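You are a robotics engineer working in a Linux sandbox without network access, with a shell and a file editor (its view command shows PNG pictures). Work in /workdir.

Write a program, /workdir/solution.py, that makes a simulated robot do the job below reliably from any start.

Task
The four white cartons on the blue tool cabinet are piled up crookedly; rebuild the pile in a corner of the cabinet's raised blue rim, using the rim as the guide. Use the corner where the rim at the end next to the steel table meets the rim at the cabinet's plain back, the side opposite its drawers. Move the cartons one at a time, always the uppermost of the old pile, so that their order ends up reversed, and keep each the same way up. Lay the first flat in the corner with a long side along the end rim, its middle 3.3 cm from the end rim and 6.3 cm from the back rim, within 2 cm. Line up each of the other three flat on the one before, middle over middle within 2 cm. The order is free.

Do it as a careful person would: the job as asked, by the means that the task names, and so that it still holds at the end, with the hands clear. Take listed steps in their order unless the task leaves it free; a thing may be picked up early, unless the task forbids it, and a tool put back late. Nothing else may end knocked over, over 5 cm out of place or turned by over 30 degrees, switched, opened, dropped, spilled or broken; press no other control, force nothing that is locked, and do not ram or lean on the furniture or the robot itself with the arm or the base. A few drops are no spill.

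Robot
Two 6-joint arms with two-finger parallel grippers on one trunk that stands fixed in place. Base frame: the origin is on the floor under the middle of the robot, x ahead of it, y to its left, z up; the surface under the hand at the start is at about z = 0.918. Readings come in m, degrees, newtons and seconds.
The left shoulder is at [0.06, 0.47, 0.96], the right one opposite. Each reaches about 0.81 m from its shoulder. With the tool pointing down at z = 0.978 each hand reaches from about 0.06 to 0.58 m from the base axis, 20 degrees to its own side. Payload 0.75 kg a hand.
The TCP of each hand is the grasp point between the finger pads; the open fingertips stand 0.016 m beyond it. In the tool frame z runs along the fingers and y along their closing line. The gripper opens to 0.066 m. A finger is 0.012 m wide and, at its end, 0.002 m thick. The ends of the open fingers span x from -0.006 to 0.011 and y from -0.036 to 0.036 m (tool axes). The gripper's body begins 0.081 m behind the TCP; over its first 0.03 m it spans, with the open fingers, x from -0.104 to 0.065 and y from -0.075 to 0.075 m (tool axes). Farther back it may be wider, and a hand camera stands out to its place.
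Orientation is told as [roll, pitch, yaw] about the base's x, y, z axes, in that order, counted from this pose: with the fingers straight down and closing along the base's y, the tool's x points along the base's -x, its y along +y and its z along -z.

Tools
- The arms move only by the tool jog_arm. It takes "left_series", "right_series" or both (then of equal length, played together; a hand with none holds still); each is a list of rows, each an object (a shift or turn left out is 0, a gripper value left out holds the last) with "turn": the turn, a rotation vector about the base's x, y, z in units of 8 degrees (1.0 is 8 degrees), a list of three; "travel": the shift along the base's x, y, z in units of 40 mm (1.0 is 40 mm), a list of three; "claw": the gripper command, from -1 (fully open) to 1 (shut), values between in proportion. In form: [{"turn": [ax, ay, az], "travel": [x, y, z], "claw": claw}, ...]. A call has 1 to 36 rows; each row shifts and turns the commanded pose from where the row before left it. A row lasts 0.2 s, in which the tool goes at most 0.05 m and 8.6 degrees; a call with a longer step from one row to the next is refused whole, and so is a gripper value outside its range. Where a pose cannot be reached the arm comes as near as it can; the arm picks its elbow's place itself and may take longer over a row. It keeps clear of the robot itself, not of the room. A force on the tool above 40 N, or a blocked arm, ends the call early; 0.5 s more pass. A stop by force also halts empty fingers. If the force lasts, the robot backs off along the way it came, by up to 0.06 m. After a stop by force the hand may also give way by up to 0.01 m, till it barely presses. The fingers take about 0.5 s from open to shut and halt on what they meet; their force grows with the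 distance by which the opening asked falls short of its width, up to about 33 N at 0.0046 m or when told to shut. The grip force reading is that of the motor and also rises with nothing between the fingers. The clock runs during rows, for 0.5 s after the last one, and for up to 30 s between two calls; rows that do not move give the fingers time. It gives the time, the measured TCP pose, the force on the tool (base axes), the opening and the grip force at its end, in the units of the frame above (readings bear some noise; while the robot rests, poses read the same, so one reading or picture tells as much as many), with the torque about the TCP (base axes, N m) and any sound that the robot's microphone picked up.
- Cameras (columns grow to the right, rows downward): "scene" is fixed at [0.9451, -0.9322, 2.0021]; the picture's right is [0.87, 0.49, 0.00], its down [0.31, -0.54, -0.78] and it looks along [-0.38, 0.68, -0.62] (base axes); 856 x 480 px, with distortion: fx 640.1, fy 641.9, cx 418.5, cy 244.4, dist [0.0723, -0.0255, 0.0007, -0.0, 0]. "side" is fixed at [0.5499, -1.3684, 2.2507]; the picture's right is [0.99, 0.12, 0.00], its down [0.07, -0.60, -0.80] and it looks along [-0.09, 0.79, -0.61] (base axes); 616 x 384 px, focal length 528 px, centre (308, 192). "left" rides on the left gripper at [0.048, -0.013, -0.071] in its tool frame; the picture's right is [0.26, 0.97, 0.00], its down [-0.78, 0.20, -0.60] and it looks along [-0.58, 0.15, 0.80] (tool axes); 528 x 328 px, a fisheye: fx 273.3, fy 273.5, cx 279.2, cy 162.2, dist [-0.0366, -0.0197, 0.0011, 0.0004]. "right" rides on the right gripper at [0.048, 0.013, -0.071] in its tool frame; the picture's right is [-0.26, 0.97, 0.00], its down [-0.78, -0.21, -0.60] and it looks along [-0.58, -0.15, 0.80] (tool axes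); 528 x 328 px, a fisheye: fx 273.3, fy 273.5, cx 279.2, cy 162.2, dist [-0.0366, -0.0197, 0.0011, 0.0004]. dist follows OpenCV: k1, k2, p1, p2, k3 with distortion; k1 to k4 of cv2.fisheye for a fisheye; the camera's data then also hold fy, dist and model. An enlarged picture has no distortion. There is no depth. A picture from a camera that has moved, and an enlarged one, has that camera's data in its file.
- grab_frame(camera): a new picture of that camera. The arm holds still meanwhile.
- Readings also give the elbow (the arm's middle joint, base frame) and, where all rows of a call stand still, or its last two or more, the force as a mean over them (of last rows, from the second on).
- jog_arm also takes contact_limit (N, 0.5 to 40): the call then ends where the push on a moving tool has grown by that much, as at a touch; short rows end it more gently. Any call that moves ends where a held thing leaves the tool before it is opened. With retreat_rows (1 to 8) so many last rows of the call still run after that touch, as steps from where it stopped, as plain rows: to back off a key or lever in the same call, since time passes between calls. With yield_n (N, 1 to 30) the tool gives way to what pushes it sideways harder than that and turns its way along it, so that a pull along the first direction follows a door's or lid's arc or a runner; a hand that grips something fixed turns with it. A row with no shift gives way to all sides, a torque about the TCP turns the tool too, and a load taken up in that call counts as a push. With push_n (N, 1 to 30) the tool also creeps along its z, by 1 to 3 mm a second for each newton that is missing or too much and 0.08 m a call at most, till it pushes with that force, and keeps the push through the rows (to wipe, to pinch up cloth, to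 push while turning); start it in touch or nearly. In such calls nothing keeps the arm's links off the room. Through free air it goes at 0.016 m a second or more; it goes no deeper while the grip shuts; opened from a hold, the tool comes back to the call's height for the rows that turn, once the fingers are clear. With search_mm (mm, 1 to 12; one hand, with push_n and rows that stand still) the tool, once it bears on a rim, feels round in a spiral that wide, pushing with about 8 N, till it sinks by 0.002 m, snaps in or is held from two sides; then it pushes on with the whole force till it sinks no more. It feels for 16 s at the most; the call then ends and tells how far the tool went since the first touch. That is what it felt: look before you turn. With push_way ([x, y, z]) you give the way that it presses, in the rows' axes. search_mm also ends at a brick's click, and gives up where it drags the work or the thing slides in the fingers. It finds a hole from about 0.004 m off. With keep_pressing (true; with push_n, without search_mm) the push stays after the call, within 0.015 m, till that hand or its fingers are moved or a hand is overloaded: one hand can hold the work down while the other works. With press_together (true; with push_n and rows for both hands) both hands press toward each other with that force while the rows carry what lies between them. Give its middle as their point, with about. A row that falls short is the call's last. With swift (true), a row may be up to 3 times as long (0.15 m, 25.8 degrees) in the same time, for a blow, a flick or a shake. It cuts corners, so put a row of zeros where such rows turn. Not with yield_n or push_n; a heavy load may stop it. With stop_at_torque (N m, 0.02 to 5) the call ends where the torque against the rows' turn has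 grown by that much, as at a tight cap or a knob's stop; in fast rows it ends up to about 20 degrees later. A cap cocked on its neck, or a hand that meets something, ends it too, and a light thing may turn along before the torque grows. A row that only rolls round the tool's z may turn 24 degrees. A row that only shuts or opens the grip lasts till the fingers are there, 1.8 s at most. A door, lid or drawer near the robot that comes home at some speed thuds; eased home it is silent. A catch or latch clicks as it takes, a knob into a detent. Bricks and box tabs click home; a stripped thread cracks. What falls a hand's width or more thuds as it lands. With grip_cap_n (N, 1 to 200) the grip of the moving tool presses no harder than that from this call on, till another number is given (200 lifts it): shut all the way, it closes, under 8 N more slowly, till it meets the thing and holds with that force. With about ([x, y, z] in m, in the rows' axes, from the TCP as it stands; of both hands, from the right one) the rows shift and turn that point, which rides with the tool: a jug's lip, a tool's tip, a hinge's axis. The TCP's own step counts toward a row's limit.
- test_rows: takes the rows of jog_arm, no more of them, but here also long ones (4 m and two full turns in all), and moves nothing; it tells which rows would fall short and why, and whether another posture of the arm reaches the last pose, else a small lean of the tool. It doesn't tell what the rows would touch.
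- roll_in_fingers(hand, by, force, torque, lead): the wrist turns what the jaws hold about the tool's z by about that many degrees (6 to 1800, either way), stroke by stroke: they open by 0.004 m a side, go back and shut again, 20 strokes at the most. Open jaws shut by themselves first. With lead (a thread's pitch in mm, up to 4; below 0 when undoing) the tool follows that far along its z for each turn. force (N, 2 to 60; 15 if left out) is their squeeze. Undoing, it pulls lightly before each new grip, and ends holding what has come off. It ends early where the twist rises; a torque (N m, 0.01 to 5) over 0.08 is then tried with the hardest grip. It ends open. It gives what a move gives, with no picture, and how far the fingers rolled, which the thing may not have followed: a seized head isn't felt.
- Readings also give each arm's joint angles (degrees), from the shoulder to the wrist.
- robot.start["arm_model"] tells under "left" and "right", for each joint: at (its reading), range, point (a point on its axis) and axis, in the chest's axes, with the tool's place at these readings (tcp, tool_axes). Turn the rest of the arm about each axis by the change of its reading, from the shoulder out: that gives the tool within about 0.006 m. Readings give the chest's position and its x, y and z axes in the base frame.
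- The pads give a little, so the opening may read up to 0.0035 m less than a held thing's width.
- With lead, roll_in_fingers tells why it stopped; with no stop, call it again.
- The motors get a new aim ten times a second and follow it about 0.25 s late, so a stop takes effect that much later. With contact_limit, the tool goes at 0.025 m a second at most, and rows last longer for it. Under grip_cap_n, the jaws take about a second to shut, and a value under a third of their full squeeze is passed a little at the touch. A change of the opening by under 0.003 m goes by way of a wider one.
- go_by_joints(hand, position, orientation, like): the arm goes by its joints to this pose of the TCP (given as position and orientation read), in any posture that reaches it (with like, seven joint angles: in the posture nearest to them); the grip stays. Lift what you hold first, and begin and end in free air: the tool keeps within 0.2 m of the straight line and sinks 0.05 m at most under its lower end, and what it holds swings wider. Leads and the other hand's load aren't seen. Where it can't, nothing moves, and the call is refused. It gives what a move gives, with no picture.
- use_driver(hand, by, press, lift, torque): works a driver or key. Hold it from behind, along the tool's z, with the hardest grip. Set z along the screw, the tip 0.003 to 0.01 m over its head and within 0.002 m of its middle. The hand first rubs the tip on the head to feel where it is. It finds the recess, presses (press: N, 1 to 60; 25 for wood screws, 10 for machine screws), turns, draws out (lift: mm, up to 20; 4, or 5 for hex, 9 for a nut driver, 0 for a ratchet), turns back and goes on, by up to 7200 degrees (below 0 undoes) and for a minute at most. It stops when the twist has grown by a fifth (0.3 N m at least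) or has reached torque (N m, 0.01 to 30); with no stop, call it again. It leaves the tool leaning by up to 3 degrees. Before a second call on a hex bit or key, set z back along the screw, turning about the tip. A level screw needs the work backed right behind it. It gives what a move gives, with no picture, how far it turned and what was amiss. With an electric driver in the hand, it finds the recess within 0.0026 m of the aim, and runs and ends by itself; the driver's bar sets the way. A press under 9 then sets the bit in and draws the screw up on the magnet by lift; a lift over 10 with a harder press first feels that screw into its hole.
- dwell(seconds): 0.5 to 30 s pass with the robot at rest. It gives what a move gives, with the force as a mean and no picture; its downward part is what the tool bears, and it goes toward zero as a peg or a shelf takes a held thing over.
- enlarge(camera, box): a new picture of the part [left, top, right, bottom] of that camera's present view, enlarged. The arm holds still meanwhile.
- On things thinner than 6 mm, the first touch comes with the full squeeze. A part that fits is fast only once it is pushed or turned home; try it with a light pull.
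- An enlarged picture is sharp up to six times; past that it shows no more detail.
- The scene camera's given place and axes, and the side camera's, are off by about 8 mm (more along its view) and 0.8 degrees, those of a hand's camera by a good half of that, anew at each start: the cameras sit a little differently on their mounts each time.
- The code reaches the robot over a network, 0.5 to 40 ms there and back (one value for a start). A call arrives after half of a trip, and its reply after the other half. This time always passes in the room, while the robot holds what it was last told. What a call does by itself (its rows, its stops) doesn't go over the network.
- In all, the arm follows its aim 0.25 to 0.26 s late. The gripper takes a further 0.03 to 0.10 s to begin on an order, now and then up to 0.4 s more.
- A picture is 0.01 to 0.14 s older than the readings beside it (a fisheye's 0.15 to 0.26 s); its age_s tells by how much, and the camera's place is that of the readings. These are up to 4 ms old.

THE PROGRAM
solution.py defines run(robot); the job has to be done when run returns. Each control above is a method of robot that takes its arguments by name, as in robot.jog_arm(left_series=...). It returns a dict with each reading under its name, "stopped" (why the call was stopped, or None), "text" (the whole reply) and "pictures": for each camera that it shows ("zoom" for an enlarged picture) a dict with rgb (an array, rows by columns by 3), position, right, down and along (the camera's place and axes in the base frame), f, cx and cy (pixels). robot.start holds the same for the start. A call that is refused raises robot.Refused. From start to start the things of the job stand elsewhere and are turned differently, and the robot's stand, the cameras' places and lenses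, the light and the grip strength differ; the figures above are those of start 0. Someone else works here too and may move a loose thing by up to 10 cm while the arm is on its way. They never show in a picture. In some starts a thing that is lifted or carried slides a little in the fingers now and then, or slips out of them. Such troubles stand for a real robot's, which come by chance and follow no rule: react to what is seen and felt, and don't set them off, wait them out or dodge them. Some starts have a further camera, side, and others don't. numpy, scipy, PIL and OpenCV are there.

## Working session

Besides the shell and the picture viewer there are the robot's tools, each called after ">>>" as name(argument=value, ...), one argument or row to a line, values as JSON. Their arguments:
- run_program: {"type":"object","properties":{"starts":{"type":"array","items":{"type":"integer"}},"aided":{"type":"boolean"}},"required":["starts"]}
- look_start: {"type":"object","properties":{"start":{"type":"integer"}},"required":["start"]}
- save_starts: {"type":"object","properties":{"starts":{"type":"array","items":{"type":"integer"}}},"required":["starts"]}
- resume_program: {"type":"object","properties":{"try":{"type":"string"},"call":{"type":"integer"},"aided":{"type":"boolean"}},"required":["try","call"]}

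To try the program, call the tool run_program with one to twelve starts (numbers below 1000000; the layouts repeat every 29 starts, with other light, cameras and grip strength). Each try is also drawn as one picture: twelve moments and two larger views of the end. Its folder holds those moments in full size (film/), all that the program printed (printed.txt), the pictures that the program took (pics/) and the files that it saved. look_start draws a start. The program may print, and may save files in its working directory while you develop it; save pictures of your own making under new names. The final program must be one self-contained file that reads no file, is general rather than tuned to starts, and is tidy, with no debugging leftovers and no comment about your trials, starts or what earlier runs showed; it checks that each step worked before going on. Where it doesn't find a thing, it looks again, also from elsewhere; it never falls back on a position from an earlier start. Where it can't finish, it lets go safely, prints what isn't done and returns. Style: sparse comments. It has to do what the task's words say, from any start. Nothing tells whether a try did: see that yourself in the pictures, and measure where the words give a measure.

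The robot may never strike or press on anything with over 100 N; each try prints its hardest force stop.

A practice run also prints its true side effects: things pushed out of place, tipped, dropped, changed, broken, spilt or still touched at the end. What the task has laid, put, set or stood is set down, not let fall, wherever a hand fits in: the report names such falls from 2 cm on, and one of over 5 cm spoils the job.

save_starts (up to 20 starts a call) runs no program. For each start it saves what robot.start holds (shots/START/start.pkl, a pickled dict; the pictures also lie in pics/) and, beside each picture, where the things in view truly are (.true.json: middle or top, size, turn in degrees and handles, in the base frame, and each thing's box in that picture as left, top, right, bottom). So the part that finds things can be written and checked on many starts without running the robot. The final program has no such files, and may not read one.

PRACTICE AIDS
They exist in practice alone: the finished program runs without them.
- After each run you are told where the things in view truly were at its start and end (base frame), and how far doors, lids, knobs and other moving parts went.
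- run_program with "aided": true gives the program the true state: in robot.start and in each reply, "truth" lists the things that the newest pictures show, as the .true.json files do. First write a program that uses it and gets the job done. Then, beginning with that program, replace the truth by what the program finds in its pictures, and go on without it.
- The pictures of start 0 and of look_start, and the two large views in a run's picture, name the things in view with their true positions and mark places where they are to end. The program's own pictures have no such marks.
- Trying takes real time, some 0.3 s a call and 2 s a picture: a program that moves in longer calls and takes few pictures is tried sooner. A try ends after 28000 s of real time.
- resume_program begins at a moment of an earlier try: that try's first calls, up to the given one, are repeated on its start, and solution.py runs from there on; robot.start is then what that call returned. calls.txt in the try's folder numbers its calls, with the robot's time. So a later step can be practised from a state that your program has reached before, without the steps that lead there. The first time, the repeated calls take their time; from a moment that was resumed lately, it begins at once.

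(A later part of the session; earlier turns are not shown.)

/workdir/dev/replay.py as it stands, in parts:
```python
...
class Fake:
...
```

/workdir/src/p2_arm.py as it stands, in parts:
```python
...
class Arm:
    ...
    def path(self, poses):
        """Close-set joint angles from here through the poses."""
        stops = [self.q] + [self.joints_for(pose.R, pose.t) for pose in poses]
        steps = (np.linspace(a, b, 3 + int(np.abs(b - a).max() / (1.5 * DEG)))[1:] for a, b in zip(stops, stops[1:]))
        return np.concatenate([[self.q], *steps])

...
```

```bash
cd /workdir && cat src/p5_job.py
```

```text
CLEAR_OF_RIM = np.array([0.007, 0.014, 0.0])
AGAINST_RIM = np.array([-0.003, -0.0025, 0.0])
LEAST_HOLD = 0.006
MOST_MOVES = 10
MOST_TROUBLES = 14


def matches(carton, goal, metres, degrees):
    skew = np.arcsin(min(1.0, abs(carton.R[:, 0] @ goal.R[:, 1])))
    return carton.R[2, 2] > np.cos(3 * DEG) and norm(carton.t - goal.t) < metres and skew < degrees * DEG


class Job:
    def __init__(self, robot):
        self.arms = [Arm(robot, hand) for hand in HANDS]
        self.scene = Scene(robot, self.arms)
        self.active = None
        self.laid = set()
        self.moves = Counter()
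        self.to_clear = []

    def goal(self, level):
        """Where this carton belongs: on the one before, and of such places the nearest to the corner's."""
        goal = self.scene.corner(level)
        if level:
            over = self.scene.order[level - 1].t + EZ * CARTON[2]
            goal.t = over + limited((goal.t - over) * [1, 1, 0], 0.003)
        return goal

    def landing(self, level):
        """The first carton comes down beside its place, clear of the rim, and is then slid against it."""
        return self.scene.cabinet.R @ CLEAR_OF_RIM * (level == 0)

    def finished(self):
        """How many cartons, from the lowest up, are where they belong."""
        done = (carton in self.laid and carton not in self.scene.lost and matches(carton, self.goal(level), 0.014, 8)
                for level, carton in enumerate(self.scene.order))
        return sum(itertools.takewhile(bool, done))

    def travel(self, arm, pose):
        obstacles = self.scene.obstacles(arm.load) + [box for other in self.arms if other is not arm for box in other.boxes()]
        arm.follow(route(arm, pose, obstacles), 0.04 if arm.load is None else 0.025)

    def use(self, arm):
        """One arm at a time is over the cabinet; the other waits near its shoulder."""
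        if self.active not in (None, arm):
            self.travel(self.active, parking(self.active))
        self.active = arm

    def hand_view(self, arm, pose):
        """A view from this pose with camera and tool fixed by the pictures, if that works out."""
        self.use(arm)
        self.travel(arm, pose)
        view = arm.calibrate() if arm.mount is None else arm.look()
        if view is None or (self.scene.order and not self.scene.place_tool(arm, view)):
            return []
        view.camera.attach(None)
        return [view]

    def prepare(self, arm, target):
        """Finds how the hand camera and the tool truly sit."""
        poses = [pose for pitch in (45, 60) for pose in lookouts(arm, target, self.scene.obstacles(), pitch * DEG)[:2]]
        if not any(self.hand_view(arm, pose) for pose in poses):
            raise Trouble(f"the {arm.hand} hand's camera could not be lined up")

    def look_around(self, find, what):
        """Tries to find things with the fixed cameras, then also with a hand's camera from one place after another."""
        if find([]):
            return
        for choice, arm in itertools.product((0, 2, 5), self.arms):
            target = np.array([0.5, 0.15, MAT_Z])
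            if self.scene.order:
                target = self.scene.cabinet.t + [0, 0.5, 0] * (self.scene.lost[0].t - self.scene.cabinet.t)
            for pose in lookouts(arm, target, self.scene.obstacles(), None if arm.mount else 45 * DEG)[choice:choice + 1]:
                if find(self.hand_view(arm, pose)):
                    return
        raise Halt(f"{what} could not be found")

    def line_up(self, arm, grip, carton):
        """Brings the open fingers just over the carton, which has to be where the plan took it to be."""
        planned = Frame(carton.R, carton.t)
        self.travel(arm, raised(arm, grip.on(carton, HOVER), 0))
        for looks in range(4):
            if looks:
                arm.settle(grip.on(carton, ENTRY), 0.005)
            self.scene.watch(arm, carton, rough=not looks, close_ups=not looks)
            if not carton.is_at(planned, 0.012, 10):
                raise Trouble("a carton has moved")
            if looks and arm.tool.is_at(grip.on(carton, ENTRY), 0.007, 2.5):
                return
        raise Trouble("the fingers do not line up with the carton")

    def pick(self, arm, grip, carton):
        scene = self.scene
        self.line_up(arm, grip, carton)
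        (depth,), (away,) = grip.approach(carton.R)
        away, up = carton.R @ away, carton.R @ up_axis(carton.R)
        for above in (0.006, -0.006, *np.arange(-0.022, 0.006 - depth, -0.016), None, None):
            if (arm.tool.t - grip.on(carton, above).t) @ up > 0.003:
                arm.centre_on(carton, grip.across[0], 0.001 if above and above > -0.01 else 0.002)
                arm.shift(away * ((grip.on(carton, above).t - arm.tool.t) @ up), 0.006)
        scene.watch(arm, carton, rough=False)
        if (arm.tool.t - grip.on(carton).t) @ up > 0.007:
            raise Trouble("the fingers did not get round the carton")
        arm.centre_on(carton, grip.across[0], 0.002)
        self.laid.discard(carton)
        arm.set_claw(1.0)
        if not -0.008 < arm.gap - CARTON @ np.abs(grip.across[0]) < 0.003:
            raise Trouble("the fingers missed the carton")
        across = carton.R @ grip.across[0]
        carton.t = carton.t + across * ((arm.tool.to_room(PAD) - carton.t) @ across)
        rest = Box(CARTON, carton.R, carton.t)
        carton.attach(arm.tool)
        arm.load = carton
        arm.follow([raised(arm, arm.tool, LIFT)], 0.012)
        scene.watch_load(arm)
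        if Grips.present(arm).approach(rest.R)[0][0] < LEAST_HOLD:
            self.lower(arm, rest, 0)
            self.release(arm, rest.t[2])
            raise Trouble("the carton hung by its edge")

    def holding(self, arm, target, shift):
        """The tool pose that puts the held carton at the target's pose, shifted."""
        pose = Grips.present(arm).on(target)
        if (joint_room(arm.joints_for(pose.R, pose.t)) < -5 * DEG
                or not Grips.present(arm).fit(arm, target, self.scene.obstacles(arm.load), -0.003)[0]):
            raise Trouble("the carton has slid too far in the fingers")
        return Frame(pose.R, pose.t + shift)

    def lower(self, arm, target, aside):
        """Lines the held carton up just over the target, shifted aside, and lowers it till it rests."""
        for _ in range(3):
            arm.settle(self.holding(arm, target, aside + EZ * 0.014), 0.004)
            self.scene.watch_load(arm)
            R, t = arm.load.pose()
            if norm((target.t + aside - t)[:2]) < 0.004 and norm(rotvec(target.R @ R.T)) < 2.5 * DEG:
                break
        return self.touch_down(arm, target.t[2])

    def touch_down(self, arm, height, steps=6):
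        """Lowers the held carton to this height and on till the arm stops following; tells how far the aim went beyond."""
        sag = arm.aim.t[2] - arm.reading.t[2]
        try:
            arm.shift(-EZ * (max(arm.load.pose()[1][2] - height, 0) + 0.002), 0.005)
            for _ in range(steps):
                before = arm.tool.t[2]
                arm.shift(-EZ * 0.004, 0.005)
                if before - arm.tool.t[2] < 0.002:
                    break
        except Trouble:
            if not arm.holds() or arm.load.pose()[1][2] > height + 0.006:
                raise
            return 0.0
        return max(sag - arm.aim.t[2] + arm.reading.t[2], 0.0)

    def place(self, arm, target, level=None):
        """Sets the held carton down at the target. One for the new pile is checked as it rests, and set right."""
        scene, carton, aside = self.scene, arm.load, self.landing(level)
        self.travel(arm, raised(arm, self.holding(arm, target, aside), LIFT))
        scene.watch_load(arm, close_ups=True, bases=[other for other in scene.others(carton) if rests_on(target, other)])
        pressed = self.lower(arm, target, aside)
        if level is not None:
            scene.watch_load(arm, close_ups=True, floor=target.t[2] - CARTON[2] / 2)
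            if level == 0:
                arm.follow([self.holding(arm, target, scene.cabinet.R @ AGAINST_RIM + EZ * 0.7 * pressed)], 0.004)
                self.touch_down(arm, target.t[2])
            elif not Frame(*carton.pose()).is_at(target, 0.005, 4):
                arm.shift(EZ * (pressed + 0.012), 0.006)
                self.lower(arm, target, aside)
        self.release(arm, target.t[2])

    def release(self, arm, height):
        """Lets go of a carton that rests at this height, draws the fingers out and sees where it lies."""
        grip, carton = Grips.present(arm), arm.let_go()
        arm.set_claw(-1.0)
        carton.R, carton.t[2] = levelled(carton.R), height
        (depth,), (away,) = grip.approach(carton.R)
        out = [Frame(arm.tool.R, arm.tool.t + carton.R @ away * max(depth + above, 0)) for above in (-0.005, ENTRY, HOVER)]
        arm.follow([*out[:2], raised(arm, out[2], 0)], 0.012)
        self.scene.watch(arm, carton, close_ups=True)

    def set_down_by_feel(self, arm):
        R, t = arm.load.pose()
        height = self.scene.floor_under(arm.load) + half_height(R)
        self.touch_down(arm, min(t[2], height + 0.04), 16)
        self.release(arm, height)

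    def push(self, arm, carton, poses, way):
        self.travel(arm, poses[0])
        before = carton.t.copy()
        with contextlib.suppress(Trouble):
            self.scene.watch(arm, carton)
        poses = [Frame(pose.R, pose.t + carton.t - before) for pose in poses]
        arm.set_claw(1 - 2 * PUSH_GAP / OPEN_GAP)
        arm.settle(poses[0], 0.004)
        arm.follow(poses[1:2], 0.012)
        arm.settle(poses[1], 0.004)
        arm.follow(poses[2:4], 0.008)
        carton.t = carton.t + way
        self.scene.lost.append(carton)
        arm.follow(poses[4:], 0.015)

    def put_aside(self, arm):
        """Sets the held carton on a free spot of the mat, lying as it does now."""
        scene, grip = self.scene, Grips.present(arm)
        spots = free_spots(scene, arm.load, levelled(arm.load.pose()[0]))
        move = best_spot(spots, [(arm, grip, grip.strain(arm, *spots[:2]))], scene.obstacles(arm.load))
        if move is None:
            raise Halt("there is no room to set a carton down")
        try:
            self.place(arm, move[-1])
        except Unseen:
            self.set_down_by_feel(arm)

    def withdraw(self):
        """Empties the working hand and takes it out of the way."""
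        arm = self.active
        if arm is None:
            return
        if arm.load is not None and arm.holds():
            self.put_aside(arm)
        elif arm.load is not None:
            self.scene.lost.append(arm.let_go())
        if arm.holds() and arm.gap < OPEN_GAP - 0.002:
            arm.set_claw(-1.0)
        clear = raised(arm, arm.tool, 0.05)
        for _ in range(2):
            if arm.tool.t[2] < min(clear.t[2] - 0.02, MAT_Z + 0.25):
                arm.follow([clear], 0.015)
        if arm.gap < OPEN_GAP - 0.002:
            arm.set_claw(-1.0)
        self.use(None)

    def next_move(self):
        """The carton to move next and its goal; one that is only in the way has none."""
        scene, level = self.scene, self.finished()
        carton, goal = scene.order[level], self.goal(level)
        needed = np.concatenate([goal.to_room(CARTON_POINTS) + shift for shift in (0, self.landing(level))])
        in_way = (self.to_clear or scene.cover(carton)
                  or [other for other in scene.order[level + 1:] if other.distance(needed).min() < 0.008])
        while in_way:
            carton, goal = in_way[0], None
            in_way = scene.cover(carton)
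        return carton, goal

    def make_room(self, carton):
        """Has the nearest neighbour of a carton that no hand can get at set aside, and then that carton."""
        gaps = {other: other.distance(carton.to_room(CARTON_POINTS)).min() for other in self.scene.others(carton)
                if other not in self.to_clear and not self.scene.cover(other)}
        if min(gaps.values(), default=np.inf) > 0.15:
            raise Halt("a carton is out of reach")
        self.to_clear = [min(gaps, key=gaps.get)] + (self.to_clear or [carton])

    def step(self):
        """Takes the next carton a step on; tells whether the one to move after that shows where it should."""
        scene = self.scene
        carton, goal = self.next_move()
        if self.moves[carton] == MOST_MOVES:
            raise Halt("a carton will not stay where it is put")
        move = plan_move(scene, carton, goal, 4.0 * 3 ** self.moves[carton])
        arm, *plan = move or plan_push(scene, carton) or [None]
        if arm is None:
            self.make_room(carton)
            return True
        if not arm.sightings:
            self.prepare(arm, carton.t)
            return True
        self.use(arm)
        if move is None:
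            self.moves[carton] += 1
            self.push(arm, carton, *plan)
            return False
        grip, target = plan
        self.pick(arm, grip, carton)
        self.moves[carton] += 1
        final = goal is not None and norm(target.t - goal.t) < 1e-6
        self.place(arm, target, scene.order.index(carton) if final else None)
        self.to_clear = [other for other in self.to_clear if other is not carton]
        if final and (matches(carton, goal, 0.009, 5) or self.moves[carton] > 4):
            self.laid.add(carton)
        if self.finished() == 4:
            return False
        following = self.next_move()[0]
        return following is carton or scene.confirm(following, scene.close_ups(following.t))

    def work(self):
        for arm in self.arms:
            arm.follow([parking(arm)])
        self.look_around(self.scene.survey, "the pile")
        sure = True
        for _ in range(MOST_TROUBLES):
            try:
                while not sure or self.finished() < 4:
                    if sure:
                        sure = self.step()
                    else:
                        self.withdraw()
                        self.look_around(self.scene.search, "a carton")
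                        sure = True
                self.use(None)
                return
            except Trouble as trouble:
                print(f"Looking again, since {trouble}.")
                sure = False
        raise Halt("too much went wrong")

    def give_up(self):
        """Sets down what is held and draws the hand back, as far as that can be done."""
        arm = self.active
        for _ in range(3):
            try:
                return self.withdraw()
            except (Trouble, Halt):
                if arm.load is not None and arm.holds():
                    with contextlib.suppress(Trouble):
                        self.set_down_by_feel(arm)


def run(robot):
    job = Job(robot)
    try:
        job.work()
        print("Done: the four cartons are piled in the corner.")
    except (Trouble, Halt, robot.Refused) as reason:
        print(f"Not done: {reason}. Only {job.finished()} of the four cartons are piled in the corner.")
        with contextlib.suppress(robot.Refused):
            job.give_up()
```

```bash
cd /workdir && cat src/p3_scene.py; cat dev/replay.py dev/tools.py dev/debug_tail.py dev/ev.sh dev/ed.py; ls runs
```

```text
def rests_on(upper, lower):
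    return upper.t[2] > lower.t[2] + 0.015 and lower.distance(np.r_[upper.t[:2], lower.t[2]]) < 0.01


class Scene:
    """Where the cabinet and the cartons are, kept up from the pictures."""

    def __init__(self, robot, arms):
        self.robot, self.arms = robot, arms
        self.names = [name for name in ("scene", "side") if name in robot.start["pictures"]]
        self.wide = {}
        self.cabinet = None
        self.order = []
        self.lost = []
        self.label = None

    @property
    def cartons(self):
        return [carton for carton in self.order if carton not in self.lost]

    def others(self, carton):
        return [other for other in self.cartons if other is not carton]

    def cover(self, carton):
        return [other for other in self.others(carton) if other.parent is None and rests_on(other, carton)]

    def floor_under(self, carton):
        t = carton.pose()[1]
        return max([MAT_Z] + [other.t[2] + half_height(other.R) for other in self.others(carton)
                              if other.t[2] < t[2] and other.distance(np.r_[t[:2], other.t[2]]) < 0.01])

    def corner(self, level=0):
        place = (FROM_BACK_RIM - MAT[0] / 2, FROM_END_RIM - MAT[1] / 2, (level + 0.5) * CARTON[2])
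        return Box(CARTON, self.cabinet.R, self.cabinet.to_room(place))

    def obstacles(self, but=None):
        """What the hands have to keep clear of; the space over the steel table counts as taken."""
        if not self.order:
            return [Box((1.0, 3.0, 2.14), t=(0.77, 0, 0))]
        body = Box((*(MAT + 2 * RIM_WIDTH), 1.0), t=(0, 0, -0.5), parent=self.cabinet)
        table = [Box((1.0, 1.0, 1.0), t=(0.5 - MAT[0] / 2, -0.5 - beyond - MAT[1] / 2, height - 0.5), parent=self.cabinet)
                 for beyond, height in ((0.08, 0.06), (0.22, 0.32))]
        return [body, *table, *self.cabinet.rims, *self.others(but)]

    def fixed_view(self, picture, camera):
        view = View(picture, camera)
        view.screens = [box for arm in self.arms for box in arm.boxes()]
        return view

    def close_ups(self, centre, radius=0.13):
        views = []
        for name, wide in self.wide.items():
            uv, valid = wide.project(centre)
            if valid and wide.in_picture(uv):
                zoom = np.clip(wide.size[1] / 2 * norm(centre - wide.camera.t) / (radius * wide.focal[1]), 1, 6)
                size = np.ceil(wide.size / zoom)
                corner = np.clip(np.rint(uv - size / 2), 0, wide.size - size)
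                box = [int(v) for v in (*corner, *(corner + size))]
                picture = self.robot.enlarge(camera=name, box=box)["pictures"]["zoom"]
                views.append(self.fixed_view(picture, Frame(parent=wide.camera)))
        return views

    def fit(self, views, spreads, more=()):
        shaky = {view.camera: spread(0.0015, 0.05) for view in views
                 if any(view.camera.parent is wide.camera for wide in self.wide.values())}
        return Fit(lambda: scene_samples(views, self.cabinet, [*self.cartons, *more]), {**shaky, **spreads})

    def survey(self, extra):
        """Finds the cabinet and the old pile, and ties the cameras to them."""
        self.order = []
        for name in self.names:
            picture = self.robot.grab_frame(camera=name)["pictures"][name]
            self.wide[name] = self.fixed_view(picture, camera_frame(picture))
        wide = list(self.wide.values())
        self.cabinet = guess_cabinet(wide + extra)
        cameras = {**{view.camera: spread(0.008, 0.6) for view in wide}, **{view.camera: spread(0.01, 3.5) for view in extra}}
        fit = self.fit(wide + extra, {self.cabinet: spread((0.02, 0.02, 0), (0, 0, 2)), **cameras}).solve()
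        if fit.support(self.cabinet)[0] < 0.5:
            return False
        place = (UPRIGHT, MAT_Z + 3 * CARTON[2], around(self.cabinet.t, 0.4, 0.01))
        pile, close = self.find_more(wide + extra, extra, [place], 4, {camera: spread(0.004, 0.3) for camera in cameras})
        self.order = pile if len(pile) == 4 else []
        prints = [label for carton in self.order for label in labels(close, carton, self.others(carton))]
        if prints:
            self.label = unit(sum(prints) - sum(prints)[::-1])
        return bool(self.order)

    def find_more(self, views, extra, places, most, cameras):
        """The unknown carton that shows best at these places (lie, floor, spots), those under it, and close views."""
        known = self.cartons
        found = sorted((outcome for place in places for outcome in find_cartons(views, self.cabinet, known, *place, 0.01, 3)),
                       key=lambda outcome: -outcome[0])
        for _ in range(2):
            if not found or found[0][1] < 0.3:
                break
            centre = found[0][2].t
            guesses = [carton for _, _, carton in found if norm(carton.t - centre) < 0.07][:8]
            found = [outcome for outcome in found if norm(outcome[2].t - centre) >= 0.07]
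            close = self.close_ups(centre - EZ * (centre[2] - self.floor_under(guesses[0])) / 2) + extra
            fits = fit_carton(close, self.cabinet, known, [guess for guess in guesses if tilt_of(guess.R) < DEG])
            if known:
                fits += [(merit - 2 - 0.1 * abs(merit), share, carton)
                         for merit, share, carton in fit_carton(close, self.cabinet, known, guesses, free=True)]
            top = max(fits, key=lambda outcome: outcome[0])[2]
            self.fit(views + close, {top: freedom(top, 0.004, 3), **cameras}, [top]).solve(12, 2, 12.0)
            count = 1 + round((top.t[2] - half_height(top.R) - self.floor_under(top)) / CARTON[2])
            pile = find_under(close, self.cabinet, known, top, min(count, most) if tilt_of(top.R) < DEG else 1)
            final = self.fit(views + close, {**{carton: freedom(carton, 0.003, 2) for carton in pile}, **cameras}, pile).refine()
            if final.shows(top, close, 20, 0) > 0.65 and np.mean([final.support(carton)[0] for carton in pile]) > 0.5:
                return pile, close
        return [], []

    def likely_places(self):
        """Where lost cartons may lie: any way on the mat, flat on another, or piled on each other."""
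        floors = [(MAT_Z, around(self.cabinet.t, 0.4, 0.01))]
        leaning = [(lie, *floors[0]) for lie in LEANING_LIES]
        floors += [(top.t[2] + half_height(top.R), around(top.t, 0.06, 0.01)) for top in self.cartons if not self.cover(top)]
        return (leaning + [(lie, *floor) for floor in floors for lie in FLAT_LIES]
                + [(UPRIGHT, z + i * CARTON[2], spots) for z, spots in floors for i in range(1, len(self.lost))])

    def read_label(self, carton, views):
        """Turns the carton's frame over if its print shows that it lies the other way up; tells whether it did."""
        scores = [] if self.label is None else [label @ self.label for label in labels(views, carton, self.others(carton))]
        other_way = max(scores, key=abs, default=0) < -0.25
        if other_way:
            carton.R = carton.R @ turn(EX * np.pi)
        return other_way

    def confirm(self, carton, views):
        """Whether a carton at rest shows at or near its place, as far as it is in sight; brings the place up to date."""
        before = Frame(carton.R, carton.t)
        if tilt_of(carton.R) < DEG and not self.cover(carton):
            others = self.others(carton)
            guesses = guess_carton(views, self.cabinet, others, carton.R, carton.t[2] - half_height(carton.R),
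                                   around(carton.t, 0.035, 0.005), 0.005, 3)
            fits = fit_carton(views, self.cabinet, others, [carton, *guesses])
            take_pose(carton, max(fits, key=lambda f: f[0] - norm(f[2].t - before.t) / 0.005)[2])
        fit = self.fit(views, {carton: freedom(carton, 0.004, 3)}).solve(12, 2, 12.0)
        if fit.shows(carton, views, 15, 0) < 0.65:
            carton.R, carton.t = before.R, before.t
        return fit.shows(carton, views, 15, 1) >= 0.65

    def search(self, extra):
        """Finds the lost cartons and checks the others from the top down; those that have gone are lost in turn."""
        views = self.close_ups(self.cabinet.t, 0.3) + extra
        last, close = {}, []
        for checking in (True, False):
            while self.lost:
                found, near = self.find_more(views, extra, self.likely_places(), len(self.lost), {})
                if not found:
                    break
                close += near
                for seen in found:
                    carton = self.lost.pop()
                    last.setdefault(carton, Frame(carton.R, carton.t))
                    carton.R, carton.t = seen.R, seen.t
            known = sorted(self.cartons, key=lambda c: -c.t[2]) if checking else []
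            for carton in known:
                if not self.confirm(carton, views + close) and not self.cover(carton):
                    self.lost.append(carton)
        found = [Frame(carton.R, carton.t) for carton in last if carton not in self.lost]
        last.update({carton: Frame(carton.R, carton.t) for carton in self.lost if carton not in last})
        owners = min(itertools.permutations(last, len(found)),
                     key=lambda owners: sum(norm(last[a].t - b.t) ** 2 for a, b in zip(owners, found)))
        self.lost = [carton for carton in last if carton not in owners]
        for carton, pose in last.items():
            carton.R, carton.t = pose.R, pose.t
        for carton, seen in zip(owners, found):
            take_pose(carton, seen)
        for carton in owners:
            self.read_label(carton, close)
        return not self.lost

    def place_tool(self, arm, view):
        """Fixes a tool from afar, by the rim."""
        fit = self.fit([view], {arm.tool: spread((0.018, 0.018, 0.008), 3.5)}).solve(120, 4, 40.0)
        share, count = fit.support(self.cabinet)
        if share < 0.5 or count < 20:
            fit.apply(0 * fit.x)
            return False
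        arm.accept_tool()
        return True

    def watch(self, arm, carton, rough=True, close_ups=False):
        """Fixes the tool and a carton at rest against each other with the hand camera."""
        views = [arm.look()] + (self.close_ups(carton.t) if close_ups else [])
        beside = {other: freedom(other, 0.001, 0.7) for other in self.others(carton) if close_ups}
        fits = ((self.fit(views, {arm.tool: spread(*tool), carton: freedom(carton, *own), **beside}), tries, width)
                for tool, own, tries, width in (((0.003, 1), (0.0015, 1), 12, 12.0), ((0.006, 2), (0.003, 2), 40, 24.0),
                                                ((0.009, 3), (0.012, 8), 100, 36.0))[rough:])
        if not widening(fits, lambda fit: min(fit.shows(carton, views[:1], 12, 0), 0.1 + fit.shows(carton, views[1:], 25, 1),
                                              0.15 + fit.shows(self.cabinet, views[:1], 25, 1))):
            raise Trouble("a carton is not where it was")
        if close_ups:
            tilting = self.fit(views, {arm.tool: spread(0.005, 1.5), carton: spread(0.005, 8)}).solve(30, 3, 20.0)
            if tilt_of(carton.R) < 3 * DEG:
                tilting.apply(0 * tilting.x)
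            self.read_label(carton, views)
        arm.accept_tool()

    def fit_load(self, carton, views, start, slide, tries=40, width=24.0):
        """How well the held carton shows in the views, and at which pose in the tool, when fitted from start."""
        trial = Box(CARTON, start.R, start.t, carton.parent)
        fit = Fit(lambda: [carton_samples(view, trial, self.cabinet, self.others(carton)) for view in views], {trial: slide})
        return fit.solve(tries, 3, width).shows(trial, views, 15, 0), Frame(trial.R, trial.t)

    def find_load(self, arm, close_ups):
        """Fixes the held carton in the tool and gives the views. The fixed cameras tell if it has slid a long way."""
        carton, views = arm.load, [arm.look()]
        little, much = spread((0.005, 0.001, 0.005), (2, 5, 2)), spread((0.015, 0.002, 0.015), (1, 12, 1))
        share, pose = self.fit_load(carton, views, carton, little)
        if close_ups or share < 0.85:
            views += self.close_ups(carton.pose()[1] - EZ * 0.03)
            trust, rough = self.fit_load(carton, views[1:], carton, much, 80, 48.0)
            if trust < 0.6:
                trust, rough = 0.0, Frame(carton.R, carton.t - 0.02 * arm.tool.R[2])
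            rough.t[1] = carton.t[1]
            share, pose = max((share, pose), self.fit_load(carton, views[:1], rough, little),
                              key=lambda fit: fit[0] - trust * fit[1].off(rough, 0.05, 50) - fit[1].off(carton, 0.3, 300))
            if share < 0.6 and trust > 0.75:
                share, pose = trust, rough
        if share < 0.6:
            raise Unseen("the carton is not seen between the fingers")
        carton.R, carton.t = pose.R, pose.t
        return views

    def watch_load(self, arm, close_ups=False, bases=(), floor=None):
        """Fixes the held carton in the tool, and the tool in the room.

        The bases must still show where they were. If the carton rests on a floor, that gives its height.
        """
        carton, views = arm.load, self.find_load(arm, close_ups)
        free = np.ones(3)
        if floor is not None:
            R, t = carton.pose()
            arm.tool.t, free = arm.tool.t + EZ * (floor + half_height(R) - t[2]), np.array([1.5, 1.5, 0.2])
        fits = ((self.fit(views, {arm.tool: spread(metres * free, degrees), carton: spread(0.001, 0.5)}), tries, width)
                for metres, degrees, tries, width in ((0.0035, 1.5, 20, 20.0), (0.009, 3, 80, 36.0)))
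        if widening(fits, lambda fit: 0.1 + min(fit.shows(carton, views[1:], 25, 1), fit.shows(self.cabinet, views[:1], 25, 1))):
            arm.accept_tool()
        if close_ups and self.read_label(carton, views):
            raise Trouble("the carton is the other way up")
        if bases:
            fit = self.fit(views, {arm.tool: spread(0, 0)}).refine((3, 2.5))
            if min(fit.shows(base, views, 30, 1) for base in bases) < 0.4:
                raise Trouble("the new pile is not where it was")
"""Replays a recorded run through the current sources as far as the calls agree in kind."""
from dev.tools import *
import os,re
from PIL import Image
class Diverged(BaseException): pass
class Fake:
    replay=True
    class Refused(Exception): pass
    def __init__(s,run):
        s.dir=glob.glob(f'/workdir/runs/{run}*')[0]
        s.log=pickle.load(open(s.dir+'/rec.pkl','rb'))['log']; s.i=0
        s.files={}
        for f in sorted(glob.glob(s.dir+'/pics/*.json')):
            if 'true' in f: continue
            s.files.setdefault(re.sub(r'^\d+_','',os.path.basename(f))[:-5],[]).append(f[:-5]+'.png')
        s.used={}
        s.paths={}
        for i,(n,k,r) in enumerate(s.log):
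            for c in r['pictures']:
                j=s.used.get(c,0); s.used[c]=j+1
                s.paths[i,c]=s.files[c][j] if j<len(s.files[c]) else None
        s.start=s.reply(0)
    def reply(s,i):
        r=dict(s.log[i][2]); r['pictures']={c:dict(p,rgb=np.array(Image.open(s.paths[i,c]).convert('RGB'))) for c,p in r['pictures'].items()}
        return r
    def __getattr__(s,n):
        def call(**k):
            s.i+=1
            if s.i>=len(s.log) or s.log[s.i][0]!=n: raise Diverged((s.i,n,s.log[s.i][0] if s.i<len(s.log) else None))
            return s.reply(s.i)
        return call
def debug_module(src=None,verbose=1):
    if src:
        m=types.ModuleType('S'); exec(compile(open(src).read(),src,'exec'),m.__dict__); m.VERBOSE=verbose; return m
    m=load(); m.VERBOSE=verbose
    exec(compile(open('/workdir/dev/debug_tail.py').read(),'/workdir/dev/debug_tail.py','exec'),m.__dict__)
    return m
import sys,pickle,json,glob,cv2,numpy as np,importlib.util,types
sys.path.insert(0,'/workdir')
def load(parts=None):
    m=types.ModuleType('S')
    for f in sorted(glob.glob('/workdir/src/p*.py'))[:parts]:
        exec(compile(open(f).read(),f,'exec'),m.__dict__)
    return m
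def fmt(v,s='%6.1f'): return ' '.join(s%x for x in np.ravel(v))
def draw(view,fit=None,samples=None,scale=1,gamma=0.8):
    im=(255*(view.rgb[:,:,::-1]/255.)**gamma).astype(np.uint8)
    im=cv2.resize(im,None,fx=scale,fy=scale,interpolation=cv2.INTER_CUBIC)
    ms=fit.matches if fit else [(s,np.ones(len(s.uv))) for s in samples]
    for s,hit in ms:
        if s.view is view:
            for uv,h,k in zip(s.uv,hit,s.kind):
                c=(0,0,255) if h<0.2 else [(0,255,0),(0,200,255),(255,255,0)][k]
                cv2.circle(im,tuple(np.rint(((uv+.5)*scale-.5)*4).astype(int)),4,c,-1,cv2.LINE_AA,2)
    return im
def sheet(ims,cols,name,width=None):
    h=max(i.shape[0] for i in ims);w=max(i.shape[1] for i in ims)
    c=np.zeros((h*((len(ims)+cols-1)//cols),w*cols,3),np.uint8)
    for n,i in enumerate(ims): c[n//cols*h:n//cols*h+i.shape[0],n%cols*w:n%cols*w+i.shape[1]]=i
    if width: c=cv2.resize(c,None,fx=width/c.shape[1],fy=width/c.shape[1],interpolation=cv2.INTER_AREA)
    cv2.imwrite('/workdir/view/'+name,c)
def label(im,t): cv2.putText(im,str(t),(5,18),0,0.55,(0,255,255),2); return im
def start(s): return pickle.load(open(f'/workdir/shots/{s}/start.pkl','rb'))
def things(s):
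    t=[]
    for f in glob.glob(f'/workdir/shots/{s}/pics/*.true.json'): t+=json.load(open(f))['things']
    return t
def truth(S,t,cab=None):
    c={tuple(x['centre']):x for x in t if 'carton' in x['name']}
    top=([x['top'] for x in t if x['name']=='tool cabinet top'] or [cab])[0]
    return S.Cabinet(top[0],top[1],0),[S.Box(S.CARTON,S.turn(S.EZ*np.radians(x['yaw']+90)),x['centre']) for x in sorted(c.values(),key=lambda x:x['centre'][2])]
def camframe(S,p): return S.Frame(np.array([p['right'],p['down'],p['along']]).T,p['position'])

def gripinfo(S,g,R):
    up=S.up_axis(R); return '%.0f/%.0f/%.0f/%.0f'%(np.degrees(np.arctan2(-g.R[0,:,0]@up,-g.R[0,:,2]@up)),1000*g.pad[0,0]*np.sign(g.R[0,0,0]),np.degrees(np.arcsin(g.R[0,:,2]@g.across[0])),1000*g.approach(R)[0][0])
def lie(S,R):
    u=S.up_axis(R); return 'E' if u[0] else 'S' if u[1] else 'U' if u[2]>0 else 'D'
class Rb: pass
def put(S,a,p):
    a.reading=p; a.q=S.joint_angles(a.hand,p.R,p.t); a.tool.R,a.tool.t=a.pose_at(a.q)
def dry(S,J,limit=12):
    """Plans the rest of the job offline."""
    sc=J.scene; out=[]
    for a in J.arms: put(S,a,S.parking(a))
    try:
      while J.finished()<4 and len(out)<limit:
        c,g=J.next_move()
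        mv=S.plan_move(sc,c,g,4*3**J.moves[c]); J.moves[c]+=1
        if mv is None:
            pp=S.plan_push(sc,c)
            if pp is None: J.make_room(c); out.append('ROOM'); continue
            a,poses,way=pp; S.route(a,poses[0],sc.obstacles()); c.t=c.t+way
            out.append('PUSH%s(%.0f,%.0f)'%(a.hand[0].upper(),*way[:2]*1000)); continue
        a,gr,tg=mv
        for o in J.arms:
            if o is not a: put(S,o,S.parking(o))
        b1=a.joints_for(gr.on(c).R,gr.on(c).t)[2]*57.3; b2=a.joints_for(gr.on(tg).R,gr.on(tg).t)[2]*57.3
        fin=g is not None and S.norm(tg.t-g.t)<1e-6
        out.append('%s%s(%d,%d)%s'%(a.hand[0].upper(),gripinfo(S,gr,c.R),b1,b2,';' if fin else '>'+lie(S,tg.R)))
        S.route(a,S.raised(a,gr.on(c,S.HOVER),0),sc.obstacles())
        put(S,a,gr.on(c)); c.attach(a.tool); a.load=c; put(S,a,S.raised(a,a.tool,S.LIFT))
        S.route(a,S.raised(a,J.holding(a,tg,0),S.LIFT),sc.obstacles(c))
        a.let_go(); c.R,c.t=tg.R,tg.t; put(S,a,S.raised(a,gr.on(tg,S.HOVER),0)); S.route(a,S.parking(a),sc.obstacles())
        J.laid.discard(c); J.to_clear=[o for o in J.to_clear if o is not c]
        if fin: J.laid.add(c)
    except (S.Trouble,S.Halt) as e: out.append(repr(e))
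    return out
def offline(S,s):
    rb=Rb(); rb.start=start(s); J=S.Job(rb)
    J.scene.cabinet,old=truth(S,things(s),{23:[.55,.28],38:[.55,.23]}.get(s)); J.scene.order=old[::-1]
    return J


# ---- debug wrapper (development only) ----
import pickle as _pk, time as _tm, traceback as _tb
def _f(v,s='%.1f'): return ' '.join(s%x for x in np.ravel(v))
class _Rec:
    def __init__(s,robot):
        s._r=robot; s.start=robot.start; s.Refused=robot.Refused; s.log=[('start',{},s._strip(robot.start))]; s.t=0; s.truth=None
    def _strip(s,r):
        r=dict(r); r['pictures']={k:{a:b for a,b in v.items() if a!='rgb'} for k,v in (r.get('pictures') or {}).items()}; return r
    def __getattr__(s,n):
        def call(**k):
            r=getattr(s._r,n)(**k); s.log.append((n,k,s._strip(r))); s.t=r.get('time_s',s.t)
            if r.get('truth'): s.truth=r['truth']
            if r.get('stopped') or 'sound' in r.get('text','').lower() or 'thud' in r.get('text','').lower(): _p('!!',n,r.get('stopped'),'|',r['text'][:400].replace('\n',' / '))
            return r
        return call
_R=[None]; _MOV=[]; _ERR=[]; _FITS=[]; _V=[1]
_OUT=[None]
def _p(*a): print('[%3d %5.1f]'%(len(_R[0].log)-1,_R[0].t),*a,file=_OUT[0],flush=True)
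def _yaw(R): return np.degrees(np.arctan2(R[1,0],R[0,0]))
def _wrap(cls,name,after=None,before=None):
    old=getattr(cls,name) if not isinstance(cls,dict) else cls[name]
    def new(*a,**k):
        t0=_tm.process_time(); b=before(*a,**k) if before else None
        try: r=old(*a,**k)
        except Exception as e:
            if after: after(e,b,_tm.process_time()-t0,*a,**k)
            raise
        if after: after(r,b,_tm.process_time()-t0,*a,**k)
        return r
    if isinstance(cls,dict): cls[name]=new
    else: setattr(cls,name,new)
_wrap(Fit,'refine',lambda r,b,dt,s,*a,**k:_FITS.append(s) if (not _FITS or _FITS[-1] is not s) else None)
def _mv(r,b,dt,s,poses,pace=0):
    _MOV.append((s.hand,b[0],s.q.copy(),s.joints_for(poses[-1].R,poses[-1].t),s.aim.R,s.aim.t,poses[-1].t-b[1],s.tool.t-poses[-1].t,s.load is not None,b[2]))
    if _V[0]>1: _p('   follow',s.hand,'by',_f((poses[-1].t-b[1])*1000,'%.0f'),'miss',_f((s.tool.t-poses[-1].t)*1000),'rot',_f(rotvec(s.tool.R@poses[-1].R.T)/DEG),'bend %.0f'%(s.q[2]/DEG),'n',len(poses))
_wrap(Arm,'follow',_mv,lambda s,*a,**k:(s.q.copy(),s.tool.t.copy(),__import__('sys')._getframe(2).f_code.co_name))
def _lie(R):
    u=up_axis(R); return ('E' if u[0] else 'S' if u[1] else 'U' if u[2]>0 else 'D')+('' if tilt_of(R)<0.01 else '~%.0f'%(tilt_of(R)/DEG))
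def _tru(sc,c):
    T=_R[0].truth
    if not T: return ''
    T=T['things'] if isinstance(T,dict) else T
    cab=[x['top'] for x in T if x['name']=='tool cabinet top']
    if cab: _R[0].cab=np.array(cab[0])
    cs=[x for x in T if 'carton' in x['name']]
    if not cs or 'cab' not in _R[0].__dict__: return ''
    R,t=c.pose(); l=sc.cabinet.to_local(t)
    x=min(cs,key=lambda x:norm(np.array(x['centre'])-_R[0].cab-l))
    return 'vs truth '+_f((l-(np.array(x['centre'])-_R[0].cab))*1000)+' yaw %.1f tilt %.1f/%s'%((_yaw(sc.cabinet.R.T@R)-x['yaw']-90+90)%180-90,tilt_of(R)/DEG,x['tilt'])
def _sup(sc,f):
    vs=[]
    for s,_ in f.matches:
        if s.view not in vs: vs.append(s.view)
    return ' | '.join(' '.join('%d/%d'%(100*f.support(o,v)[0],f.support(o,v)[1]) for o in [sc.cabinet]+sc.cartons) for v in vs)
def _seen(name):
    def after(r,b,dt,sc,*a,**k):
        arm=[x for x in a if isinstance(x,Arm)]; c=[x for x in a if isinstance(x,Box)] or ([arm[0].load] if arm and arm[0].load is not None else sc.cartons[-1:])
        m=name+(' FAIL' if isinstance(r,Exception) or r is False else '')+' %.1fs '%dt
        if _FITS and sc.cabinet is not None: m+=_sup(sc,_FITS[-1])
        if arm:
            e=Frame(arm[0].tool.R@arm[0].reading.R.T,arm[0].tool.t-arm[0].reading.t); m+='  err '+_f(e.t*1000)+' r '+_f(rotvec(e.R)/DEG)
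            _ERR.append((name,arm[0].hand,arm[0].q.copy(),arm[0].reading.R,e.R,e.t,arm[0].load is not None))
        if c: m+='  '+_tru(sc,c[0])
        _p(m)
        if name in('survey','search') and sc.cabinet is not None:
            _p('  cab',_f(sc.cabinet.t,'%.3f'),'%.1f'%_yaw(sc.cabinet.R))
            for c in sc.order: _p('  ',_f(c.t,'%.3f'),'%.1f'%_yaw(c.R),_lie(c.R),'LOST' if c in sc.lost else '',_tru(sc,c))
        if _HOOK[0]: _HOOK[0](name,sc,_FITS[:])
        del _FITS[:]
    return after
_HOOK=[None]
for _n in ('survey','place_tool','confirm','watch','watch_load','search'):
    if hasattr(Scene,_n): _wrap(Scene,_n,_seen(_n))
def _cal(r,b,dt,s):
    f=_FITS[-1]; _p('calibrate',s.hand,'%.2f/%d'%f.support(s.tool),_f(f.x*f.sigma*([1000]*3+[57.3]*3)))
_wrap(Arm,'calibrate',_cal)
def _gi(g,R):
    up=up_axis(R); return '%.0f/%.0f/%.0f/%.0f'%(np.degrees(np.arctan2(-g.R[0,:,0]@up,-g.R[0,:,2]@up)),1000*g.pad[0,0]*np.sign(g.R[0,0,0]),np.degrees(np.arcsin(g.R[0,:,2]@g.across[0])),1000*g.approach(R)[0][0])
def _pl(r,b,dt,sc,c,g,*a):
    if r is None or isinstance(r,Exception): return _p('PLAN FAIL %.1fs'%dt,r)
    _p('PLAN %.1fs'%dt,'#%d'%sc.order.index(c),r[0].hand,'grip',_gi(r[1],c.R),'from',_f(c.t,'%.3f'),'%.0f'%_yaw(c.R),_lie(c.R),'to',_f(r[2].t,'%.3f'),'%.0f'%_yaw(r[2].R),_lie(r[2].R),'direct' if g is not None and norm(r[2].t-g.t)<1e-6 else 'RELAY')
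_wrap(globals(),'plan_move',_pl)
_wrap(Arm,'set_claw',lambda r,b,dt,s,c:_p('claw',c,'gap %.4f'%s.gap))
_wrap(Arm,'centre_on',lambda r,b,dt,s,c,ax,tol:_p('   centred %.1f mm in %d'%(1000*(s.tool.to_room(PAD)-c.t)@(c.R@ax),len(_R[0].log)-b)) if _V[0]>1 and not isinstance(r,Exception) else None,lambda *a:len(_R[0].log))
def _rl(r,b,dt,sc,c,views):
    if sc.label is not None: _p('   label',_f([l@sc.label for l in labels(views,c,sc.others(c))],'%.2f'),_lie(c.R),'FLIPPED' if c.R[:,2]@b<0 else '')
_wrap(Scene,'read_label',_rl,lambda sc,c,v:c.R[:,2].copy())
_wrap(globals(),'plan_push',lambda r,b,dt,sc,c:r is None or isinstance(r,Exception) or _p('PUSH %.1fs'%dt,r[0].hand,_f(r[2]*1000)))
_wrap(Trouble,'__init__',lambda r,b,dt,s,*a:_p('TROUBLE',*a))
_wrap(Halt,'__init__',lambda r,b,dt,s,*a:_p('HALT',*a))
_DROPPED=set(); _RNG=[None]
if VERBOSE>=3:
    _jog=Arm.jog
    def _dropjog(s,rows):
        import sys
        names=[]; f=sys._getframe()
        while f: names.append(f.f_code.co_name); f=f.f_back
        if _RNG[0] is None: _RNG[0]=np.random.default_rng(int(abs(_R[0].start['pictures']['scene']['position'][0])*1e6)+VERBOSE)
        if s.load is not None and 'travel' in names and s.load not in _DROPPED and len(rows)>6:
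            _DROPPED.add(s.load)
            if _RNG[0].uniform()<0.75:
                i=int(_RNG[0].integers(1,len(rows)-4))
                for r in rows[:i+1:-1]: s.aim=Frame(turn(-np.array(r['turn'])*8*DEG)@s.aim.R,s.aim.t-np.array(r['travel'])*0.04)
                rows=rows[:i]+[dict(r,claw=-1.0) for r in rows[i:i+2]]+[{'claw':-1.0}]*2+[{'claw':1.0}]*4
                _p('FORCED DROP at row',i)
                _jog(s,rows)
                raise Trouble('forced')
        _jog(s,rows)
    Arm.jog=_dropjog
_run=run
def run(robot):
    _R[0]=_Rec(robot); _V[0]=VERBOSE; _w=_tm.time()
    if getattr(robot,'replay',False) is not True: _OUT[0]=open('dbg.txt','w')
    try: _run(_R[0])
    except Exception as e: _p(_tb.format_exc()[-1500:]); print('CRASH',repr(e))
    _p('END cpu %.0f wall %.0f'%(_tm.process_time(),_tm.time()-_w),_tm.ctime())
    if getattr(robot,'replay',False) is not True:
        _pk.dump({'log':_R[0].log,'mov':_MOV,'err':_ERR},open('rec.pkl','wb'))
#!/bin/bash
# events of a run
grep "PLAN\|PUSH\|TROUBLE\|HALT\|FORCED\|search\|FLIPPED\|Traceback\|Error" /workdir/runs/$1*/dbg.txt | sed 's/ 0\/0//g; s/ err .* vs/ vs/; s/; the commanded.*//' | cut -c1-${2:-150}
def sub(f,old,new,cnt=1):
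    f='/workdir/'+f; s=open(f).read(); assert s.count(old)>=1,(f,old); open(f,'w').write(s.replace(old,new) if cnt==0 else s.replace(old,new,cnt))
def between(f,a,b,new):
    f='/workdir/'+f; s=open(f).read(); i=s.index(a); j=s.index(b,i) if b else len(s); open(f,'w').write(s[:i]+new+s[j:])
V,A,C,P,J=['src/p%s.py'%x for x in ('1_vision','2_arm','3_scene','4_plan','5_job')]
003_start0
004_start26
005_start13
006_start15
007_start15
008_start10
008_start2
008_start26
008_start5
009_start10
009_start2
009_start26
010_start1
010_start26
010_start3
010_start4
010_start6
010_start7
010_start8
010_start9
011_start2
011_start21
011_start24
011_start26
011_start4
011_start5
011_start6
011_start7
012_start30
012_start31
012_start34
012_start38
012_start40
012_start42
012_start45
012_start49
012_start50
012_start53
013_start55
013_start66
013_start68
013_start70
013_start72
013_start73
013_start75
013_start76
013_start77
013_start80
013_start81
013_start83
014_start61
014_start66
014_start72
014_start73
014_start78
014_start83
014_start85
014_start86
015_start116
015_start117
015_start118
015_start120
015_start121
015_start122
015_start123
015_start125
015_start127
015_start129
015_start137
015_start140
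016_start118
017_start118
018_start118
019_start118
020_start118
020_start125
020_start147
020_start176
021_start2
021_start31
021_start7
021_start9
022_start1
022_start11
022_start2
022_start5
022_start6
023_start206
023_start211
023_start213
023_start219
023_start221
023_start222
023_start223
023_start226
023_start228
023_start229
023_start230
023_start231
024_start294
024_start299
024_start302
024_start304
024_start306
024_start308
024_start309
024_start310
024_start312
024_start316
024_start317
024_start318
```

```bash
cd /workdir && cat > dev/mk_cal.py <<'E'
from dev.replay import *
out=[]
for d in sorted(glob.glob('/workdir/runs/0*')):
    if not os.path.exists(d+'/rec.pkl'): continue
    n=os.path.basename(d)
    if int(n[:3])<12 or int(n[:3]) in (16,17,18,19): continue
    try: F=Fake(n)
    except Exception as e: print(n,'ERR',e); continue
    if F.dir!=d: 
        print('dup',n); continue
    for hand in ('left','right'):
        L=[]
        for i,(name,k,r) in enumerate(F.log):
            if name=='grab_frame' and k['camera']==hand and F.paths[i,hand]:
                prev=F.log[i-1][2]
                if prev[hand+'_finger_gap']>0.0645:
                    L.append(dict(i=i,path=F.paths[i,hand],pic=r['pictures'][hand],pos=prev[hand+'_position'],ori=prev[hand+'_orientation'],gap=prev[hand+'_finger_gap']))
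        if L: out.append((n,hand,L))
pickle.dump(out,open('/workdir/dev/cal.pkl','wb'))
print(len(out),sum(len(x[2]) for x in out))
E
./py dev/mk_cal.py; grep -h calibrate runs/02[034]*/dbg.txt | cut -c12-80 | head -70
```

```text
012_start30 ERR 'scene'
012_start31 ERR 'scene'
012_start34 ERR 'scene'
012_start38 ERR 'scene'
012_start40 ERR 'scene'
012_start42 ERR 'scene'
012_start45 ERR 'scene'
012_start49 ERR 'scene'
012_start50 ERR 'scene'
012_start53 ERR 'scene'
90 1382
 calibrate left 0.99/124 -1.6 -0.1 -4.1 0.4 -0.3 0.2
 calibrate right 1.00/132 3.1 -5.6 6.0 0.1 -0.1 0.1
 calibrate left 0.99/138 -3.1 -0.3 6.6 0.0 -0.4 0.1
 calibrate right 1.00/130 -0.8 3.8 2.8 -0.0 -0.1 0.3
 calibrate left 1.00/135 -0.1 -2.8 6.7 0.1 0.1 -0.2
 calibrate right 0.95/136 -1.3 4.6 6.7 -0.2 0.0 0.2
 calibrate left 1.00/121 3.7 3.2 -3.7 -0.3 -0.2 -0.1
 calibrate right 0.99/119 2.0 0.6 -5.9 -0.1 -0.1 -0.2
 calibrate right 0.99/117 3.2 2.0 -7.8 -0.3 -0.1 0.6
 calibrate left 0.98/121 -2.4 -0.6 -6.6 -0.2 0.0 0.0
 calibrate right 0.97/124 -0.2 1.9 -3.0 -0.1 -0.1 -0.2
 calibrate right 0.95/144 -9.4 -0.4 12.9 -0.2 0.1 0.3
 calibrate left 1.00/138 0.7 1.5 9.5 0.2 0.0 0.1
 calibrate left 1.00/126 -1.8 -1.5 -2.3 -0.4 -0.0 0.1
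 calibrate right 0.96/119 4.5 -2.1 -5.2 0.4 -0.1 0.0
 calibrate right 0.95/132 2.9 -2.3 5.5 0.1 -0.2 -0.0
 calibrate left 0.97/129 -4.9 1.9 -1.1 0.2 -0.0 -0.3
 calibrate right 0.98/126 -0.2 -0.4 -1.3 0.3 0.0 -0.3
 calibrate right 0.98/123 -2.8 -0.1 -4.9 -0.2 0.2 0.2
 calibrate left 0.98/117 6.1 -0.9 -6.0 0.1 -0.1 -0.2
 calibrate left 0.99/128 -2.3 5.4 -0.8 -0.2 -0.4 0.2
 calibrate right 0.94/116 2.0 1.1 -9.6 -0.1 -0.2 0.1
 calibrate right 0.99/112 5.5 4.5 -9.8 -0.2 -0.3 0.1
 calibrate left 1.00/131 -7.2 -4.4 0.0 -0.3 0.1 0.1
 calibrate right 0.97/128 0.3 3.0 1.1 -0.1 0.2 0.1
 calibrate left 1.00/137 -6.0 -5.9 6.7 -0.1 -0.1 -0.3
 calibrate left 1.00/134 -3.4 -1.6 3.8 -0.3 -0.5 0.0
 calibrate right 1.00/120 2.5 5.2 -3.8 -0.4 -0.0 0.3
 calibrate left 0.97/132 -1.9 0.6 2.4 0.1 0.0 -0.1
 calibrate right 0.97/134 -2.6 -4.2 4.3 0.1 -0.2 -0.0
 calibrate left 0.99/114 11.8 -1.4 -11.4 -0.1 0.2 -0.0
 calibrate right 1.00/120 1.5 -4.4 -6.0 0.0 0.3 0.0
 calibrate left 0.98/121 2.5 1.3 -5.2 0.0 -0.3 0.1
 calibrate left 1.00/121 3.1 -0.1 -3.6 -0.1 0.2 0.2
 calibrate left 0.99/125 4.4 3.7 -0.2 -0.2 -0.1 -0.3
 calibrate left 0.98/122 3.9 0.8 -3.1 -0.0 -0.1 -0.4
 calibrate right 0.95/124 -0.4 -0.9 -3.0 0.1 0.2 0.2
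 calibrate right 1.00/126 -0.2 0.2 -1.0 -0.4 -0.1 -0.0
 calibrate right 1.00/124 1.3 -2.2 -1.6 0.1 -0.1 -0.0
 calibrate left 1.00/127 -2.0 4.1 -2.3 -0.0 0.2 -0.3
 calibrate left 0.92/133 -1.7 -5.0 4.9 -0.1 0.1 1.2
 calibrate left 0.99/131 1.1 -1.0 4.4 0.1 0.2 -0.0
 calibrate right 1.00/113 6.5 1.7 -9.8 -0.4 0.0 0.6
 calibrate right 1.00/118 5.4 2.6 -5.5 -0.0 -0.1 0.2
 calibrate left 0.98/138 -7.4 2.9 4.5 -0.4 0.0 0.0
 calibrate left 0.98/141 -2.7 0.2 9.0 0.3 -0.5 -0.2
 calibrate right 1.00/126 1.7 0.0 -0.6 -0.4 0.0 0.1
```

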